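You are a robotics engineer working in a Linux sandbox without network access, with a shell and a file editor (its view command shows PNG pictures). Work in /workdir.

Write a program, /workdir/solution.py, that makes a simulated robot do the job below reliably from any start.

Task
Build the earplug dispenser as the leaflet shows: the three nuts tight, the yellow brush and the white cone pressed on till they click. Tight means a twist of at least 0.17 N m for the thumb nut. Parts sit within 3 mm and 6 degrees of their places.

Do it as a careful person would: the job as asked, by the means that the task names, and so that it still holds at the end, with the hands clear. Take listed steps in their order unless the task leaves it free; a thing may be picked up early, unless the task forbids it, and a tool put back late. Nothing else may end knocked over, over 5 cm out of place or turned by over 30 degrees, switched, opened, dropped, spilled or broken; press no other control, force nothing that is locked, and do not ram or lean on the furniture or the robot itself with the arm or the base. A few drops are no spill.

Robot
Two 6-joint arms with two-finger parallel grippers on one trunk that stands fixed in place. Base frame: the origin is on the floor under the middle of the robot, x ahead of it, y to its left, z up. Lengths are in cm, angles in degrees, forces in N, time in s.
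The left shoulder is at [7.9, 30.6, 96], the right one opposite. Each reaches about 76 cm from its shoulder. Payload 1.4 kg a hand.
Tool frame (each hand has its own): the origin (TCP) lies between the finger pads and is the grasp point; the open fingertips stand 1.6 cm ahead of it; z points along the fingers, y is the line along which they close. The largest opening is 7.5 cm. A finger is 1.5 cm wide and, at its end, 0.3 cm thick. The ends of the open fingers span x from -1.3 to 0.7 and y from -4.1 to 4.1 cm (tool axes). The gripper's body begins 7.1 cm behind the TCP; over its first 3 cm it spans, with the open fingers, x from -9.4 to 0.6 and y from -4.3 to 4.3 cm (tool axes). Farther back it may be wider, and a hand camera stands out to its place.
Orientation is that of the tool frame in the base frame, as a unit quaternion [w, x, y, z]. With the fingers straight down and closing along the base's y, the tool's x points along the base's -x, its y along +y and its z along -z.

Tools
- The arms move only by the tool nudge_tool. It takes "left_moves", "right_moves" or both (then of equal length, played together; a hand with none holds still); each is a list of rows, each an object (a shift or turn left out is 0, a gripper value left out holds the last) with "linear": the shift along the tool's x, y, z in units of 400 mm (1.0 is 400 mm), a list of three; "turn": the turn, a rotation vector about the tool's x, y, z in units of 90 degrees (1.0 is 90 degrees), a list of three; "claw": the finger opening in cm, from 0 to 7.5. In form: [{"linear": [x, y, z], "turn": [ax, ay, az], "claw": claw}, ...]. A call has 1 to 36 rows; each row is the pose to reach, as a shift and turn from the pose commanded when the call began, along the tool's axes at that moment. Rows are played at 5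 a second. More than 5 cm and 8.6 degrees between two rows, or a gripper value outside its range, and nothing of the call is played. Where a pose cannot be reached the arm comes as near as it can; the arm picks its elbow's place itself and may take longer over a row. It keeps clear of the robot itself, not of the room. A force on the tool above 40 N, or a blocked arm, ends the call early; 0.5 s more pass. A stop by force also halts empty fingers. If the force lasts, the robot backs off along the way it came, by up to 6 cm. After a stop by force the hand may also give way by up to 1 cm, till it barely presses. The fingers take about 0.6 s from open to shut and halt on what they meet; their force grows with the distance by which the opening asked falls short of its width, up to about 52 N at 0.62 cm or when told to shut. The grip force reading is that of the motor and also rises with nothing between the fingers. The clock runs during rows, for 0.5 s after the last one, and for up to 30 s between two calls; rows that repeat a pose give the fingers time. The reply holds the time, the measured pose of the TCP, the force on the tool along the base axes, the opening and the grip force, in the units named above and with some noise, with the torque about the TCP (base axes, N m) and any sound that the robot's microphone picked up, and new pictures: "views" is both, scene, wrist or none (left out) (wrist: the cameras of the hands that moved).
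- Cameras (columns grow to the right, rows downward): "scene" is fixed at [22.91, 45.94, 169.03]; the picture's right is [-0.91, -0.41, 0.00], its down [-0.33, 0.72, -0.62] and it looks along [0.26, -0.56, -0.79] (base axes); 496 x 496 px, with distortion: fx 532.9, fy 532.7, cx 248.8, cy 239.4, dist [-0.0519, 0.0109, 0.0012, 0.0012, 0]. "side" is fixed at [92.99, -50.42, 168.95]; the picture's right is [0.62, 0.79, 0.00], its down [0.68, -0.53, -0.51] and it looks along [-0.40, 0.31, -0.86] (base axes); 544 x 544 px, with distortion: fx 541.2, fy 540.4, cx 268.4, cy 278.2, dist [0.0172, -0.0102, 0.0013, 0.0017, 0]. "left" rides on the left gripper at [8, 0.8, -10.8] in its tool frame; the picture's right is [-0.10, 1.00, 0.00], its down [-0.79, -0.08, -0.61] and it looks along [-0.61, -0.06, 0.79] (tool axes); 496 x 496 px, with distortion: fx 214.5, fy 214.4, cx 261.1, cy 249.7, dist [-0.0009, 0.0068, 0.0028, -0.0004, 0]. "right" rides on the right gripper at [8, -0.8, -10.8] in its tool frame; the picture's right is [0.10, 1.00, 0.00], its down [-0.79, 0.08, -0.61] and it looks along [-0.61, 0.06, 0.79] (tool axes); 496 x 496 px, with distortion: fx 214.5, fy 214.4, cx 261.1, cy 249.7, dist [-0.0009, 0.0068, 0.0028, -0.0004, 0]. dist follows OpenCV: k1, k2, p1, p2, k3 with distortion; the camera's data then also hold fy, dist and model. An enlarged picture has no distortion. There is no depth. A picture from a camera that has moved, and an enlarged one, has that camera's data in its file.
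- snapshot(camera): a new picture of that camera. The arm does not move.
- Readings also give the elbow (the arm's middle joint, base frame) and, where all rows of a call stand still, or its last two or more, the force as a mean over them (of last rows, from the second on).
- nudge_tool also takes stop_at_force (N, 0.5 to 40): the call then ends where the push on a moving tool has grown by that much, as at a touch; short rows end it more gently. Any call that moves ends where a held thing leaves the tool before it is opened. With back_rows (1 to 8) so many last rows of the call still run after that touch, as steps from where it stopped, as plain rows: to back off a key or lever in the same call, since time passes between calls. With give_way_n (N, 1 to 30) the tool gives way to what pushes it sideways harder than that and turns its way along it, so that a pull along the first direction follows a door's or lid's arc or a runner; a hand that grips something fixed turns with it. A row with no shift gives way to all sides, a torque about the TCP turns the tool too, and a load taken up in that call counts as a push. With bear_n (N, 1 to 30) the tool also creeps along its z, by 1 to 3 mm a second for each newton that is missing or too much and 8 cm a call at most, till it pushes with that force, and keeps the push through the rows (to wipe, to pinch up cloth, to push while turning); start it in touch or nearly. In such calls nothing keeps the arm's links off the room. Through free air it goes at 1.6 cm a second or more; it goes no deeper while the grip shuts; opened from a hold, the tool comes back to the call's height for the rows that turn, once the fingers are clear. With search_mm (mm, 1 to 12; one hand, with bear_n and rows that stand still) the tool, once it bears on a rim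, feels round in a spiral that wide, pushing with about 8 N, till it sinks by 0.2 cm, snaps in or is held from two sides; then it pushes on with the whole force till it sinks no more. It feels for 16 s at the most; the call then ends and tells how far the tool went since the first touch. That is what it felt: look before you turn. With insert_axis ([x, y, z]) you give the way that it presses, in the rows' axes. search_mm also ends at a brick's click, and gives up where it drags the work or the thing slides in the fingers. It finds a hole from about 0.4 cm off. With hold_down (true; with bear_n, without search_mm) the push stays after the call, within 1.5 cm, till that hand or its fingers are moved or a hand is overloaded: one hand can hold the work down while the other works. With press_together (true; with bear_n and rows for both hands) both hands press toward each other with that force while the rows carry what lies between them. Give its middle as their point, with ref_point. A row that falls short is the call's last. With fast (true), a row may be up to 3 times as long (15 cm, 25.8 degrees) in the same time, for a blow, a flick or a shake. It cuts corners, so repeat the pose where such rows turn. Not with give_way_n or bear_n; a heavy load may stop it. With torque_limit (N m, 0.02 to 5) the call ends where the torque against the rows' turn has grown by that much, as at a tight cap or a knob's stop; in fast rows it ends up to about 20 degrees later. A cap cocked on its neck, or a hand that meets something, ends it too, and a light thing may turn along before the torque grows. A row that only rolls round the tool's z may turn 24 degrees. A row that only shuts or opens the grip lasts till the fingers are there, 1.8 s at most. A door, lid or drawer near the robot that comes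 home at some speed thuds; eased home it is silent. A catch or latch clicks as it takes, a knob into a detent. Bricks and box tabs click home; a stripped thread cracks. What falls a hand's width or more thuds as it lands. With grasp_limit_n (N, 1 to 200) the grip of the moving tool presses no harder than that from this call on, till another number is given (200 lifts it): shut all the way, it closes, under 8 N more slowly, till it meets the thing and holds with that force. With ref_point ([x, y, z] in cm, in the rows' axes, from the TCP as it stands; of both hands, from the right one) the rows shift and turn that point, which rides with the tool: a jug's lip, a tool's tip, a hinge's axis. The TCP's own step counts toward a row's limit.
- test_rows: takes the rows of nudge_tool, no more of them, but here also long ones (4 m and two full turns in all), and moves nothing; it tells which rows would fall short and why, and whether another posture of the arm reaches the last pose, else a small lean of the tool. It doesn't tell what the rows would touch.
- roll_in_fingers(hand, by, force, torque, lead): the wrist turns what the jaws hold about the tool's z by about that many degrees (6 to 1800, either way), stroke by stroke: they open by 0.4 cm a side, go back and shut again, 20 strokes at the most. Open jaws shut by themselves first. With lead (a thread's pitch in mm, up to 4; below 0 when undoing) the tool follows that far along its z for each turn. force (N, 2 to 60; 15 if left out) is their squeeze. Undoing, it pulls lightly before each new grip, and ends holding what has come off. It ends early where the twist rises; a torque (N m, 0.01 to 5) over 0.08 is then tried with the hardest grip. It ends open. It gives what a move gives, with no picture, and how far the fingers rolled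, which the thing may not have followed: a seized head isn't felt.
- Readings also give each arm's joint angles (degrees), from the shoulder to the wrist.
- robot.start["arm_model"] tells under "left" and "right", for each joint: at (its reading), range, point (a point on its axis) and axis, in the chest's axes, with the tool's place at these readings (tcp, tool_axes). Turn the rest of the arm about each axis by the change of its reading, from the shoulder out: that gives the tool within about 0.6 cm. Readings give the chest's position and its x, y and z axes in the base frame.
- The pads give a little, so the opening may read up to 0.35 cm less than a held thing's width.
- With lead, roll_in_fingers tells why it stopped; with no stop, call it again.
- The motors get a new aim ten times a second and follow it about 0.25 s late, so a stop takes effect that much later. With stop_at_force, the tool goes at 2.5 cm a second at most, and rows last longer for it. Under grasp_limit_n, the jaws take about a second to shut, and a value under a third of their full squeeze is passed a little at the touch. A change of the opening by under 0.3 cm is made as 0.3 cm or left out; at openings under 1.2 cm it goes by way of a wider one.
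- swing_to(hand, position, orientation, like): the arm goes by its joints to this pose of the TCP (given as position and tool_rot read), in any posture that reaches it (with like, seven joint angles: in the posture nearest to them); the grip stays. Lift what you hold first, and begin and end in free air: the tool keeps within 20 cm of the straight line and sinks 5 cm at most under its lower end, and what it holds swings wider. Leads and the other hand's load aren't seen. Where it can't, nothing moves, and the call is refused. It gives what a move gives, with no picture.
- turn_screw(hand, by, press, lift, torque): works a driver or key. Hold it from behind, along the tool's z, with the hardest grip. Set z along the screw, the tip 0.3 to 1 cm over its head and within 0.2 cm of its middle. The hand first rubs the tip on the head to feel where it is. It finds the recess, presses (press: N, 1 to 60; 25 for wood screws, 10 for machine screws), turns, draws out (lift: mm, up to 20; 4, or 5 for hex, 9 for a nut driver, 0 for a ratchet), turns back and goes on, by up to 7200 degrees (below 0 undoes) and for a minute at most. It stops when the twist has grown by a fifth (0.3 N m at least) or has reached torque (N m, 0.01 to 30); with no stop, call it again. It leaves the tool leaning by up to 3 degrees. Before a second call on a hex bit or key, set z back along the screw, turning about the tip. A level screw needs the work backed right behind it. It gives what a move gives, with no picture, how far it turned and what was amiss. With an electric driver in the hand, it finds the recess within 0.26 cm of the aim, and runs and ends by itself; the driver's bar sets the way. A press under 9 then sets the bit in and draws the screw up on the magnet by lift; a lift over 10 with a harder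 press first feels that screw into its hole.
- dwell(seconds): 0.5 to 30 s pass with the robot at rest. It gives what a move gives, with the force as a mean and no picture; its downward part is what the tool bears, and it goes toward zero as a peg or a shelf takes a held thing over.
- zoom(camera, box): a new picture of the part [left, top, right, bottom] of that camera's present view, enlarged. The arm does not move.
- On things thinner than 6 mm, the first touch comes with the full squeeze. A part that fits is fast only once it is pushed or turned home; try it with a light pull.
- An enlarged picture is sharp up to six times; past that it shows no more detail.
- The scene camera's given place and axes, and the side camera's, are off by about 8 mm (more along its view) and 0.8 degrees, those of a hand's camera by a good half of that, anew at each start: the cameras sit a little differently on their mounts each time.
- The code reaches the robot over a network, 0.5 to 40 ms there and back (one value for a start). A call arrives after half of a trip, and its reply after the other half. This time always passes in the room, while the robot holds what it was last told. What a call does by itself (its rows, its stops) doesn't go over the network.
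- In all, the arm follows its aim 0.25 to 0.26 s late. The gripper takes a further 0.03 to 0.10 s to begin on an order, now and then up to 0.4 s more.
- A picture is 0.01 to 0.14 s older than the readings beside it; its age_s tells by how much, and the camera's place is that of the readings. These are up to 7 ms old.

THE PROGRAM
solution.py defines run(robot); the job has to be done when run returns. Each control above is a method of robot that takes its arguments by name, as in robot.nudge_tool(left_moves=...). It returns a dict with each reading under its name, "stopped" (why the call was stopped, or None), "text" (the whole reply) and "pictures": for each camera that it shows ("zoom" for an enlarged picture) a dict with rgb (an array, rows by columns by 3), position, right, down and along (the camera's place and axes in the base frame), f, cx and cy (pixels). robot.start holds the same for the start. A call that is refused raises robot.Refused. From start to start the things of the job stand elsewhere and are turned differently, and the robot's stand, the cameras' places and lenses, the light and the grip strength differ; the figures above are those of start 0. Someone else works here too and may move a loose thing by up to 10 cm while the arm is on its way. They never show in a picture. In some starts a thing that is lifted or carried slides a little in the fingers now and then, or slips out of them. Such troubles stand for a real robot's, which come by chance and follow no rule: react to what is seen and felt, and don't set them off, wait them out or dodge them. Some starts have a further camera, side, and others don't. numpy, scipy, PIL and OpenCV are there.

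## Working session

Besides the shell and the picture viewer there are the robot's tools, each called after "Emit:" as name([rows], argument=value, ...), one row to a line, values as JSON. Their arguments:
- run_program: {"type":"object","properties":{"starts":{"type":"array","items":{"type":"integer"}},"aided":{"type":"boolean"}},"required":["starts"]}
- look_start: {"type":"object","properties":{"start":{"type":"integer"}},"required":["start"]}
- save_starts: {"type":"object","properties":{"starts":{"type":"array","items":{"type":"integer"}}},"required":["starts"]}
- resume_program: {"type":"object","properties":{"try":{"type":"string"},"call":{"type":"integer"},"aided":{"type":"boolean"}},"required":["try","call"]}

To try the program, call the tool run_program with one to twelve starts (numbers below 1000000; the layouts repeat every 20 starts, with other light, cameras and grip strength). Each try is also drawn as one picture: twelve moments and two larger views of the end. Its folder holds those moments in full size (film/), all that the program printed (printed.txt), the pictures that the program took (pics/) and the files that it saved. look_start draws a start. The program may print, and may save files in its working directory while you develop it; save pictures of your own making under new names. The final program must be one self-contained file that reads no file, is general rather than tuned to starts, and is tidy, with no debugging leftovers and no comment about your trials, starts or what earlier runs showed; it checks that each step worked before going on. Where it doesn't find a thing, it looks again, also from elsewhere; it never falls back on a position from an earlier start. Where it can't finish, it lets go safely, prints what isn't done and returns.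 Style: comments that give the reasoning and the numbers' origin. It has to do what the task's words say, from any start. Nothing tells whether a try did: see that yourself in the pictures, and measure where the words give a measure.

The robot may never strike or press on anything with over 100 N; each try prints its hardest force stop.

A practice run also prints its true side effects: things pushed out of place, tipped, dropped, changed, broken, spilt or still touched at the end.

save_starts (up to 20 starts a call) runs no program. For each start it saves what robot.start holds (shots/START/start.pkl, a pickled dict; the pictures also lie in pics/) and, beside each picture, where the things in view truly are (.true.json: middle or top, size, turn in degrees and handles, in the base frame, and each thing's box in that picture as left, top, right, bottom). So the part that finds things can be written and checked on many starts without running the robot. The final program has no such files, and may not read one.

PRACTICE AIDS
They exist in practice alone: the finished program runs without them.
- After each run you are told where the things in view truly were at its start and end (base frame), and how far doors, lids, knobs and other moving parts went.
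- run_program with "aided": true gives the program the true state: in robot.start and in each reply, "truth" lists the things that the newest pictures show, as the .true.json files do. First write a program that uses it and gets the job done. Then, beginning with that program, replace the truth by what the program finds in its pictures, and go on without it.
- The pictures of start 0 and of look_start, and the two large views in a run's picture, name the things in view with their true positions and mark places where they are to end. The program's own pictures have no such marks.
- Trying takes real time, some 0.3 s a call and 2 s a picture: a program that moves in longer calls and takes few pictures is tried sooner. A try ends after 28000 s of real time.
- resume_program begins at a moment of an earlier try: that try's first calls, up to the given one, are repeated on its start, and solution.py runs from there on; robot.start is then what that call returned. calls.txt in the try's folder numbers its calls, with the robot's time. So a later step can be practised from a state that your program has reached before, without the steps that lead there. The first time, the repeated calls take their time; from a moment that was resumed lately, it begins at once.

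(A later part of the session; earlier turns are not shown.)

View /tmp/a.png

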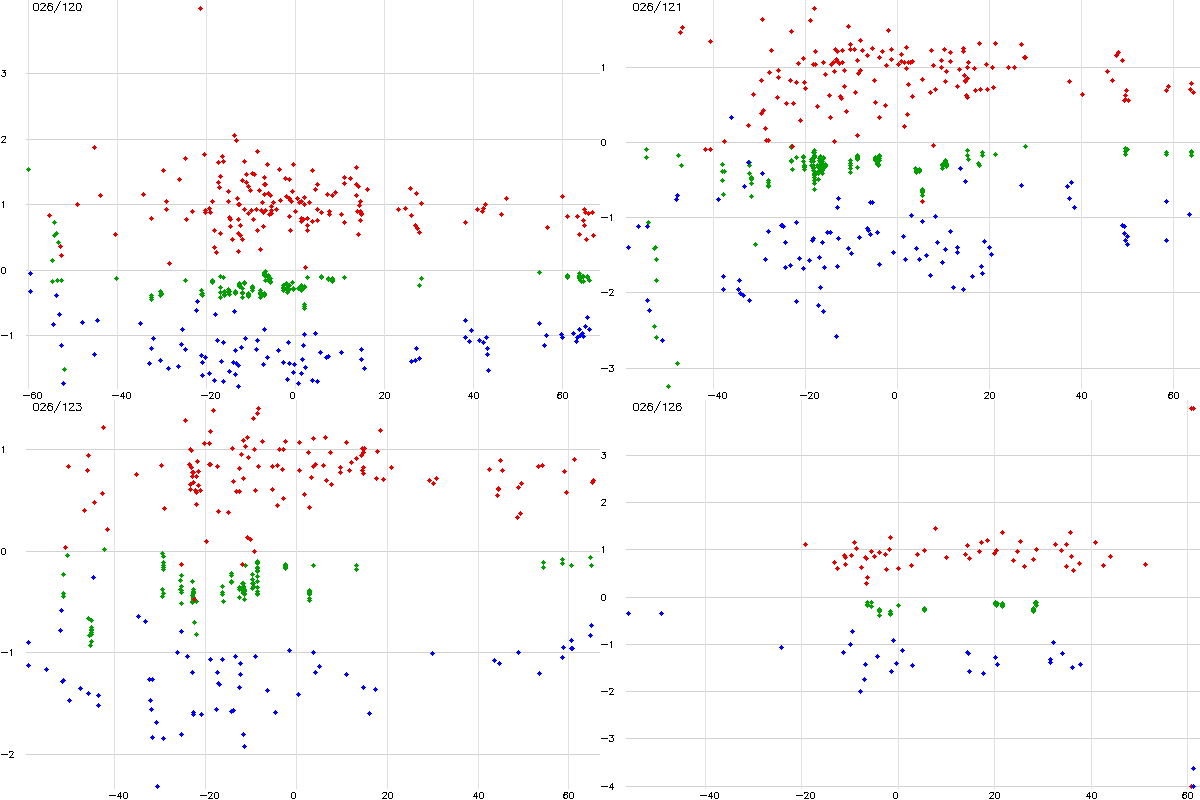

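```bash
cd /workdir && wc -l src/*.py && ls dev runs | head -120
```

```text
   276 src/a_geom.py
   134 src/b_parts.py
   261 src/c_vision.py
   331 src/d_arm.py
   241 src/e_find.py
   107 src/f_room.py
   175 src/g_plan.py
   161 src/h_look.py
   210 src/i_job.py
   200 src/j_build.py
  2096 total
dev:
aims.py
appar.py
body1.py
body2.py
build.py
bundle.py
cal1.py
cal2.py
cal_0.pkl
cal_20.pkl
cal_41.pkl
cal_62.pkl
ck.py
close1.py
close2.py
common.py
dim3.py
dims.py
ed.py
eng.py
exp.py
fing1.py
fing2.pkl
fing2.py
fit1.pkl
fit1.py
fit2.py
hand1.py
kin0.py
lag1.py
lag2.py
lay.pkl
load.py
m_body.py
m_close.py
m_exp2.py
m_hand.py
m_nut1.py
m_nut2.py
m_nut3.py
m_press.py
m_small.py
m_small2.py
m_survey.py
m_try1.py
m_try2.py
main.py
mklay.py
note.py
rec.py
s_.py
show.py
small1.py
small2.py
small3.py
small4.py
src_old1
sv.py
sv2.pkl
sv2.py
sv3.py
t_board.py
t_h2.py
t_hunt.py
t_loc.py
t_plan.py
tim.py
util.py
wr1.py

runs:
002_start0
004_start0
004_start20
004_start40
004_start60
005_start0
005_start20
006_start0
007_start0
007_start20
007_start41
007_start62
008_start20
009_start100
009_start106
010_start0
010_start1
010_start10
010_start11
010_start2
010_start3
010_start4
010_start5
010_start6
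010_start7
010_start8
010_start9
011_start12
011_start13
011_start14
011_start15
011_start16
011_start17
011_start18
011_start19
012_start0
013_start0
013_start1
013_start2
013_start4
014_start1
015_start1
016_start0
016_start1
016_start3
016_start8
017_start0
017_start3
```

```bash
cd /workdir && cat src/a_geom.py src/b_parts.py
```

```text
from functools import cached_property, lru_cache
from itertools import product

import cv2
import numpy as np
from scipy.ndimage import maximum_filter
from scipy.spatial import ConvexHull
from scipy.spatial.transform import Rotation

cv2.setNumThreads(1)
norm, inv = np.linalg.norm, np.linalg.inv
UP = np.array([0.0, 0.0, 1.0])


# ---------------------------------------------------------------- poses (4 x 4, cm)

def rot(vector):
    """Rotation matrix of a rotation vector in degrees."""
    return cv2.Rodrigues(np.radians(np.asarray(vector, float)))[0]


def rotvec(R):
    """Rotation vector, in degrees, of a rotation matrix."""
    return Rotation.from_matrix(R).as_rotvec(degrees=True)


def pose(p=(0, 0, 0), R=None):
    T = np.eye(4)
    T[:3, 3] = p
    if R is not None:
        T[:3, :3] = R
    return T


def apply(T, points):
    return np.asarray(points, float) @ T[:3, :3].T + T[:3, 3]


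def moved(T, shift=(0, 0, 0), turn=(0, 0, 0)):
    """T shifted, and turned about its own origin, along the outer axes."""
    return pose(T[:3, 3] + shift, rot(turn) @ T[:3, :3])


def difference(A, B):
    """The shift and turn for which moved(B, ...) gives A."""
    return np.r_[A[:3, 3] - B[:3, 3], rotvec(A[:3, :3] @ B[:3, :3].T)]


def unit(v):
    v = np.asarray(v, float)
    return v / np.maximum(norm(v, axis=-1, keepdims=True), 1e-12)


def angle(a, b):
    return np.degrees(np.arccos(np.clip(unit(a) @ unit(b), -1, 1)))


def swing(a, b):
    """The shortest rotation that takes direction a to direction b."""
    axis = np.cross(a, b)
    if norm(axis) < 1e-9:
        axis = np.cross(a, (0.6, 0.8, 0.0))
    return rot(unit(axis) * angle(a, b))


def heading(degrees):
    return np.array([np.cos(np.radians(degrees)), np.sin(np.radians(degrees)), 0.0])


def poses(places, rotations):
    """Many poses at once."""
    T = np.zeros(np.broadcast_shapes(np.shape(places)[:-1], np.shape(rotations)[:-2]) + (4, 4))
    T[..., :3, :3], T[..., :3, 3], T[..., 3, 3] = rotations, places, 1
    return T


def spaced(points, count):
    """So many of the points, as far apart as they come."""
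    chosen, gap = [0], np.inf
    while len(chosen) < count:
        gap = np.minimum(gap, norm(points - points[chosen[-1]], axis=1))
        chosen.append(gap.argmax())
    return points[chosen]


# ---------------------------------------------------------------- solids
# A solid lists points along its edges: place, tangent and the outward normals of the two
# faces that meet there. Seen from an eye, an edge shows where exactly one of its faces is
# turned to the eye (an outline), or both are and they meet sharply (a crease).

CREASE_COS = np.cos(np.radians(38))


def showing_edges(table, eye):
    points, first, second = table[:, 0], table[:, 2], table[:, 3]
    sight = eye - points
    a, b = (sight * first).sum(1) > 0, (sight * second).sum(1) > 0
    return table[(a != b) | (a & b & ((first * second).sum(1) < CREASE_COS))]


class Lathe:
    """A turned solid about an upright axis. Its profile of (radius, height) runs up the outside."""

    def __init__(self, profile, at=(0, 0), step=0.15):
        self.a = np.array(profile, float)
        self.b = np.roll(self.a, -1, 0)
        self.at, self.step = np.array([at[0], at[1], 0.0]), step
        run = unit(self.b - self.a)
        self.normals = np.c_[run[:, 1], -run[:, 0]]
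        rings = []
        for (r, z), after, before in zip(self.a, self.normals, np.roll(self.normals, 1, 0)):
            if r > 0:
                t = np.linspace(0, 2 * np.pi, max(16, int(2 * np.pi * r / step)), endpoint=False)
                out = np.c_[np.cos(t), np.sin(t), 0 * t]
                rings.append(np.stack([self.at + out * r + UP * z, np.cross(UP, out),
                                       out * before[0] + UP * before[1], out * after[0] + UP * after[1]], 1))
        self.table = np.concatenate(rings)
        faces = (self.a[:, 0] > 0) | (self.b[:, 0] > 0)
        self.a, self.b, self.normals = self.a[faces], self.b[faces], self.normals[faces]

    def edges(self, eye):
        found = [showing_edges(self.table, eye)]
        x, y, height = eye - self.at
        for a, b, (nr, nz) in zip(self.a, self.b, self.normals):
            if abs(nr) < 0.05 or norm(b - a) < self.step:
                continue
            # The flank's outline lies where its normal stands square to the line of sight.
            c = (nr * a[0] - nz * (height - a[1])) / (nr * max(np.hypot(x, y), 1e-6))
            if abs(c) < 1:
                count = int(norm(b - a) / self.step)
                rz = a + (b - a) * ((np.arange(count) + 0.5) / count)[:, None]
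                for side in (-1, 1):
                    out = heading(np.degrees(np.arctan2(y, x) + side * np.arccos(c)))
                    rows = np.empty((count, 4, 3))
                    rows[:, 0] = self.at + rz[:, :1] * out + rz[:, 1:] * UP
                    rows[:, 1] = UP * nr - out * nz
                    rows[:, 2:] = out * nr + UP * nz
                    found.append(rows)
        return np.concatenate(found)

    def hides(self, points, eye):
        p, d = points - self.at, eye - points
        pp, pd, dd = [(u[:, :2] * v[:, :2]).sum(1)[:, None] for u, v in ((p, p), (p, d), (d, d))]
        z, dz = p[:, 2:], d[:, 2:] + 1e-12
        flat = np.abs(self.normals[:, 0]) < 1e-6
        a, b = self.a[flat], self.b[flat]
        t = (a[:, 1] - z) / dz
        rr = pp + 2 * t * pd + t * t * dd
        hit = ((t > 0) & (t < 1) & ((rr - a[:, 0] ** 2) * (rr - b[:, 0] ** 2) < 0)).any(1)
        a, b = self.a[~flat], self.b[~flat]
        slope = (b[:, 0] - a[:, 0]) / (b[:, 1] - a[:, 1])
        r, dr = a[:, 0] + slope * (z - a[:, 1]), slope * dz
        qa, qb, qc = dd - dr * dr + 1e-12, pd - r * dr, pp - r * r
        square = qb * qb - qa * qc
        for side in (-1, 1):
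            t = (side * np.sqrt(np.abs(square)) - qb) / qa
            level = z + t * dz
            hit |= ((square > 0) & (t > 0) & (t < 1) & ((level - a[:, 1]) * (level - b[:, 1]) < 0)).any(1)
        return hit

    def distance(self, points):
        """Distance from the surface, below zero inside."""
        p = points - self.at
        rz = np.c_[np.hypot(p[:, 0], p[:, 1]), p[:, 2]][:, None]
        run = self.b - self.a
        t = np.clip(((rz - self.a) * run).sum(2) / (run * run).sum(1), 0, 1)
        gap = norm(rz - self.a - t[..., None] * run, axis=2).min(1)
        s = (rz[..., 1] - self.a[:, 1]) / (run[:, 1] + 1e-12)
        crossings = ((s >= 0) & (s < 1) & (self.a[:, 0] + s * run[:, 0] > rz[..., 0])).sum(1)
        return np.where(crossings % 2, -gap, gap)


class Hull:
    """The convex hull of some corners, with upright through holes (x, y, radius)."""

    def __init__(self, corners, holes=(), step=0.3):
        corners = np.asarray(corners, float)
        hull = ConvexHull(corners)
        self.planes = np.unique(hull.equations.round(6), axis=0)
        self.holes = holes
        rows = []
        for i, (face, neighbours) in enumerate(zip(hull.simplices, hull.neighbors)):
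            for k, j in enumerate(neighbours):
                first, second = hull.equations[i, :3], hull.equations[j, :3]
                if j > i and first @ second < 0.9999:
                    a, b = corners[np.sort(np.delete(face, k))]
                    count = int(norm(b - a) / step) + 1
                    rows += [(a + (b - a) * (n + 0.5) / count, unit(b - a), first, second) for n in range(count)]
        for x, y, r in holes:
            for out in map(heading, np.arange(0, 360, 15 if r < 0.6 else 10)):
                for z, face in ((corners[:, 2].min(), -UP), (corners[:, 2].max(), UP)):
                    rows.append(((x, y, z) + out * r, (-out[1], out[0], 0), -out, face))
        self.table = np.array(rows)

    def edges(self, eye):
        return showing_edges(self.table, eye)

    def hides(self, points, eye):
        d = eye - points
        rate = d @ self.planes[:, :3].T + 1e-12
        t = -(points @ self.planes[:, :3].T + self.planes[:, 3]) / rate
        enter = np.where(rate < 0, t, 0).max(1).clip(0, None)
        leave = np.where(rate > 0, t, 1).min(1).clip(None, 1)
        hit = enter < leave
        for x, y, r in self.holes:
            ends = [norm(points[:, :2] + s[:, None] * d[:, :2] - (x, y), axis=1) for s in (enter, leave)]
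            hit &= np.maximum(*ends) > r
        return hit

    def distance(self, points):
        """A lower bound of the distance from the surface, below zero inside."""
        gap = (points @ self.planes[:, :3].T + self.planes[:, 3]).max(1)
        for x, y, r in self.holes:
            gap = np.maximum(gap, r - norm(points[:, :2] - (x, y), axis=1))
        return gap


def box(x, y, z, step=0.3):
    return Hull([(a, b, c) for a in x for b in y for c in z], step=step)


def slab(discs, z, holes=(), facets=16):
    """A plate whose outline is stretched round some discs (x, y, radius)."""
    outline = [(x, y, 0) + r * heading(a) for x, y, r in discs for a in np.arange(facets) * 360 / facets]
    return Hull([p + UP * level for p in outline for level in z], holes)


def pipe(inner, outer, z, at=(0, 0), step=0.15):
    return Lathe([(inner, z[0]), (outer, z[0]), (outer, z[1]), (inner, z[1])], at, step)


class Shape:
    """Some solids in one frame."""

    def __init__(self, *solids, clear=False):
        self.solids, self.clear = solids, clear
        self.points = np.concatenate([s.table[:, 0] for s in solids])
        self.balls = []
        for s in solids:
            middle = (s.table[:, 0].min(0) + s.table[:, 0].max(0)) / 2
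            self.balls.append((middle, norm(s.table[:, 0] - middle, axis=1).max() + 0.3))

    def edges(self, eye):
        return np.concatenate([s.edges(eye) for s in self.solids])

    def hides(self, points, eye):
        hidden = np.zeros(len(points), bool)
        sight = unit(points - eye)
        for solid, (middle, radius) in zip(self.solids, self.balls):
            to = middle - eye
            near = ~hidden & (to @ to - (sight @ to) ** 2 < radius ** 2)
            if near.any():
                hidden[near] = solid.hides(points[near], eye)
        return hidden

    def distance(self, points, cap=3.0):
        gap = np.full(len(points), cap)
        for solid, (middle, radius) in zip(self.solids, self.balls):
            near = norm(points - middle, axis=1) < radius + cap
            if near.any():
                gap[near] = np.minimum(gap[near], solid.distance(points[near]))
        return gap


class Body:
    """A shape at a pose."""

    def __init__(self, name, shape, T):
        self.name, self.shape, self.T = name, shape, T

    def hides(self, points, eye):
        back = inv(self.T)
        return self.shape.hides(apply(back, points), apply(back, eye))

    def distance(self, points):
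        return self.shape.distance(apply(inv(self.T), points))


# ---------------------------------------------------------------- the kit
# Sizes (cm) were fitted to enlarged pictures. The world frame has its origin on the board's
# top, under the axle of the finished dispenser; x points to the leaflet and z up. A part's own
# frame has its origin under its axis, and stands as the part does in the dispenser.

TABLE = -1.1
BOARD_X, BOARD_Y = (-19.48, 10.42), (-37.95, 37.95)
BASE_X, BASE_Y = (-9.9, 8.5), (-8.97, 8.97)
RODS = [(6.6, 0.0), (-2.2, 6.2), (-2.2, -6.2)]
BASE_TOP, ROD_TOP = 0.8, 11.08
NUT_SEAT, THREAD, PITCH = 9.3, 0.62, 0.1  # a nut slides freely till it is that high above its seat
OUTLET, SLOT, BRUSH_HOLE = (-2.7, 0.0), (-8.3, 5.5), (1.29, -2.37)
PLATE = [(x, y, 1.3) for x, y in RODS] + [(-2.6, 0, 2.16)]
ROD_HOLES = [(x, y, 0.355) for x, y in RODS]

BOARD = Shape(box(BOARD_X, BOARD_Y, (-0.82, 0), 0.8))
BASE = Shape(slab([(x, y, 1.57) for x in (-8.33, 6.93) for y in (-7.4, 7.4)], (0, BASE_TOP)),
             *[Lathe([(0, BASE_TOP), (0.28, BASE_TOP), (0.28, ROD_TOP - 0.1), (0.18, ROD_TOP), (0, ROD_TOP)], at)
               for at in RODS],
             pipe(2.15, 2.45, (BASE_TOP, 1.1), OUTLET, 0.3),
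             box((-9.0, -7.6), (2.2, 8.8), (BASE_TOP, 1.8)))
HOLDERS = Shape(box((-16.7, -15.3), (2.2, 8.8), (0, 0.9)))
PEGS = Shape(pipe(0, 1.0, (0, 0.8), (-7, 32.5)), pipe(0, 0.52, (0.8, 1.25), (-7, 32.5)), pipe(0.5, 1.09, (0, 0.8), (-16, -5)),
             *[pipe(0, 0.26, (0, 1.0), at) for y in (0, 1, 2) for at in ((-10.5, -13.5 - 5 * y), (-15.5, 23 + 5.5 * y))])


def bush(bore, outer, height):
    """A sleeve with a chamfer at both ends of its bore."""
    return Shape(Lathe([(bore, 0.1), (bore + 0.1, 0), (outer, 0), (outer, height), (bore + 0.1, height), (bore, height - 0.1)],
                       step=0.1))


class Kind:
    """A sort of part.

    colour: bounds on brightness, redness and yellowness (see tints).
    rests: the tilts at which it can lie on level ground.
    grip: the width between the jaws, how far their middle is from the axis, and the heights to take it at.
    places: where it belongs in the dispenser.
    entry: how high above that place it meets what guides it.
    guide: the sort of part that guides it, if not the base.
    fall: how far it may be left to slide down that guide.
    spins: after how many degrees about its axis it looks the same (0: it is round).
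    keyed: whether that turn matters in the dispenser.
    flips: whether it is the same upside down.
    weight, squeeze: in N."""

    def __init__(self, name, shape, colour, rests, grip, places, entry, guide=None, fall=0.0,
                 spins=0, keyed=False, flips=False, weight=0.1, squeeze=200):
        self.name, self.shape, self.colour, self.rests = name, shape, np.float32(colour), rests
        self.width, self.offset, self.heights = grip
        self.places, self.entry, self.guide, self.fall = places, entry, guide, fall
        self.spins, self.keyed, self.flips, self.weight, self.squeeze = spins, keyed, flips, weight, squeeze
        self.height = shape.points[:, 2].max()
        self.middle = UP * self.height / 2
        self.radius = norm(shape.points[:, :2], axis=1).max()
        self.size = norm(shape.points - self.middle, axis=1).max()
        self.corners = spaced(shape.points[ConvexHull(shape.points).vertices], 32)


def on_rods(height):
    return [(x, y, height) for x, y in RODS]


ANY, DARK, PALE = [(-9, 9)] * 3, [(-9, -0.7), (-0.35, 0.1), (-0.6, -0.1)], [(-0.7, 0.9), (-0.3, 0), (-0.55, -0.15)]
YELLOW, ORANGE = [(-1.6, 0.9), (-0.25, 0.25), (0.2, 9)], [(-1.6, 0.3), (0.3, 9), (0.1, 9)]
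TEAL = [(-1.3, 0.3), (-9, -0.6), (-0.7, 0)]

CUP = Kind("cup", Shape(Lathe([(0, 0), (2.01, 0), (2.4, 2.58), (2.25, 2.58), (1.89, 0.23), (0, 0.23)], step=0.2)),
           ORANGE, (0, 82, 180), (4.8, 0, [2.2]), [(*OUTLET, BASE_TOP)], 0.3, squeeze=15)
LONG = Kind("long sleeve", bush(0.355, 0.8, 4.5), ANY, (0, 90), (1.6, 0, [3.6, 2.9, 2.25, 4.2]),
            on_rods(BASE_TOP), ROD_TOP - BASE_TOP, fall=2.5, flips=True, weight=0.2)
AXLE = Kind("axle plate", Shape(slab(PLATE, (0, 0.5), ROD_HOLES + [(*OUTLET, 1.0)], 24),
                                Lathe([(0, 0.5), (0.59, 0.5), (0.59, 3.77), (0.46, 3.9), (0, 3.9)])),
            PALE, (0,), (1.2, 0, [2.9]), [(0, 0, 5.3)], ROD_TOP - 5.3, fall=0.5, spins=360, keyed=True, weight=0.7)
SHORT = Kind("short sleeve", bush(0.355, 0.797, 3.0), DARK, (0, 90), (1.6, 0, [2.2, 1.5, 2.75]),
             on_rods(5.8), ROD_TOP - 5.8, fall=1.5, flips=True)
RING = Kind("glide ring", bush(0.66, 1.3, 0.6), DARK, (0,), (2.6, 0, [0.45, 0.7]), [(0, 0, 5.8)], 3.4, AXLE,
            fall=1.5, flips=True)
WHEEL = Kind("wheel", Shape(slab([(0, 0, 5.15)], (0, 2.2), [(*2.7 * heading(a)[:2], 0.84) for a in (0, 90, 180, 270)], 40),
                            Lathe([(0, 2.2), (1.088, 2.2), (1.088, 4.66), (0.95, 4.8), (0, 4.8)])),
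             ORANGE, (0,), (2.2, 0, [3.8]), [(0, 0, 6.4)], 2.8, AXLE, fall=0.5, spins=90, keyed=True, weight=1.0)
COLLAR = Kind("collar plate",
              Shape(slab(PLATE, (0, 0.5), ROD_HOLES + [(0, 0, 1.21), (1.29, 2.37, 0.84), (*BRUSH_HOLE, 0.45)], 24),
                    Lathe([(4.08, 0.5), (4.37, 0.5), (4.37, 1.7), (4.2, 1.7), (4.08, 1.58)], step=0.3)),
              TEAL, (0,), (0.42, 4.18, [1.6, 1.25]), [(0, 0, 8.8)], 2.3, fall=0.5, spins=360, keyed=True, weight=0.7)
NUT = Kind("thumb nut", Shape(Lathe([(0.325, 0.08), (0.41, 0), (0.754, 0), (0.754, 0.56), (1.217, 0.56), (1.217, 1.59),
                                      (0.325, 1.59)], step=0.1)),
           YELLOW, (0, 50, 90, 180), (2.4, 0, [1.3, 1.15, 1.6]), on_rods(NUT_SEAT + THREAD), ROD_TOP - NUT_SEAT - THREAD,
           weight=0.3)
RIBS = [r * heading(a + d) + UP * z for a in range(0, 360, 60) for d in (-6.3, 6.3)
        for r, z in ((1.5, 0.98), (1.59, 1.8), (0.45, 3.38))]
CONE = Kind("cone", Shape(Lathe([(0, 1.0), (1.12, 1.0), (1.12, 0.1), (1.22, 0), (1.515, 0), (1.515, 0.98), (1.15, 1.8), (0, 1.8)],
                                step=0.1), Hull(RIBS, step=0.15)),
            PALE, (0, 90, 122), (3.1, 0, [1.1, 0.8, 1.7]), [(0, 0, 10.2)], 1.0, WHEEL, spins=60)
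BRUSH = Kind("brush", Shape(Lathe([(0, 0), (0.31, 0), (0.39, 0.08), (0.39, 0.6), (0.65, 0.6), (0.65, 2.33), (0.58, 2.4), (0, 2.4)],
                                  step=0.1)),
             YELLOW, (0, 90, 180), (1.3, 0, [1.8, 1.4, 2.2]), [(*BRUSH_HOLE, 8.7)], 0.6, COLLAR)
CARD = Kind("card", Shape(box((-0.15, 0.15), (-2.8, 2.8), (0, 4.2), 0.15)), ANY, (0, 90), (0.3, 0, [3.3]),
            [(*SLOT, BASE_TOP)], 1.0, fall=0.3, spins=180, keyed=True)
TUBE = Kind("tube", Shape(pipe(3.73, 4.0, (0, 8), step=0.25), clear=True), ANY, (0, 90), (0.5, 3.75, [7.4, 7.7]),
            [(0, 0, 9.3)], 1.2, COLLAR, flips=True, weight=0.6)
LID = Kind("lid", Shape(Lathe([(0, 0), (3.48, 0), (3.65, 0.8), (4.2, 0.8), (4.2, 1.13), (4, 1.25), (1.1, 1.41), (1.1, 2.83),
                               (0.94, 3), (0, 3)], step=0.2)),
           TEAL, (0, 150), (2.2, 0, [2.5, 2.2]), [(0, 0, 16.5)], 0.8, TUBE, weight=0.4)
KINDS = [CUP, LONG, AXLE, SHORT, RING, WHEEL, COLLAR, NUT, BRUSH, CONE, CARD, TUBE, LID]

# The big parts have their own places on the board. They help to tell the board from afar.
LAID = {AXLE: (0, 19, 0), COLLAR: (0, -18.5, 0), WHEEL: (4, 32, 0), CUP: (-14.5, 15, 0), CARD: (-16, 5.5, 0),
        RING: (-7, 32.5, 0.8)}
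COLOURS = {"board": (215, 165, 100), "base": (95, 85, 85), "axle plate": (250, 235, 215), "wheel": (215, 100, 25),
           "collar plate": (35, 130, 120), "cup": (200, 100, 35)}


class Part(Body):
    def __init__(self, kind, T):
        super().__init__(kind.name, kind.shape, T)
        self.kind = kind

    @property
    def middle(self):
        return apply(self.T, self.kind.middle)


def within(points, xs, ys, margin=0.0):
    x, y = points[..., 0], points[..., 1]
    return (x > xs[0] - margin) & (x < xs[1] + margin) & (y > ys[0] - margin) & (y < ys[1] + margin)


def ground(points):
    """The height of the table, the board or the base under these points."""
    return np.where(within(points, BASE_X, BASE_Y), BASE_TOP, np.where(within(points, BOARD_X, BOARD_Y), 0, TABLE))
```

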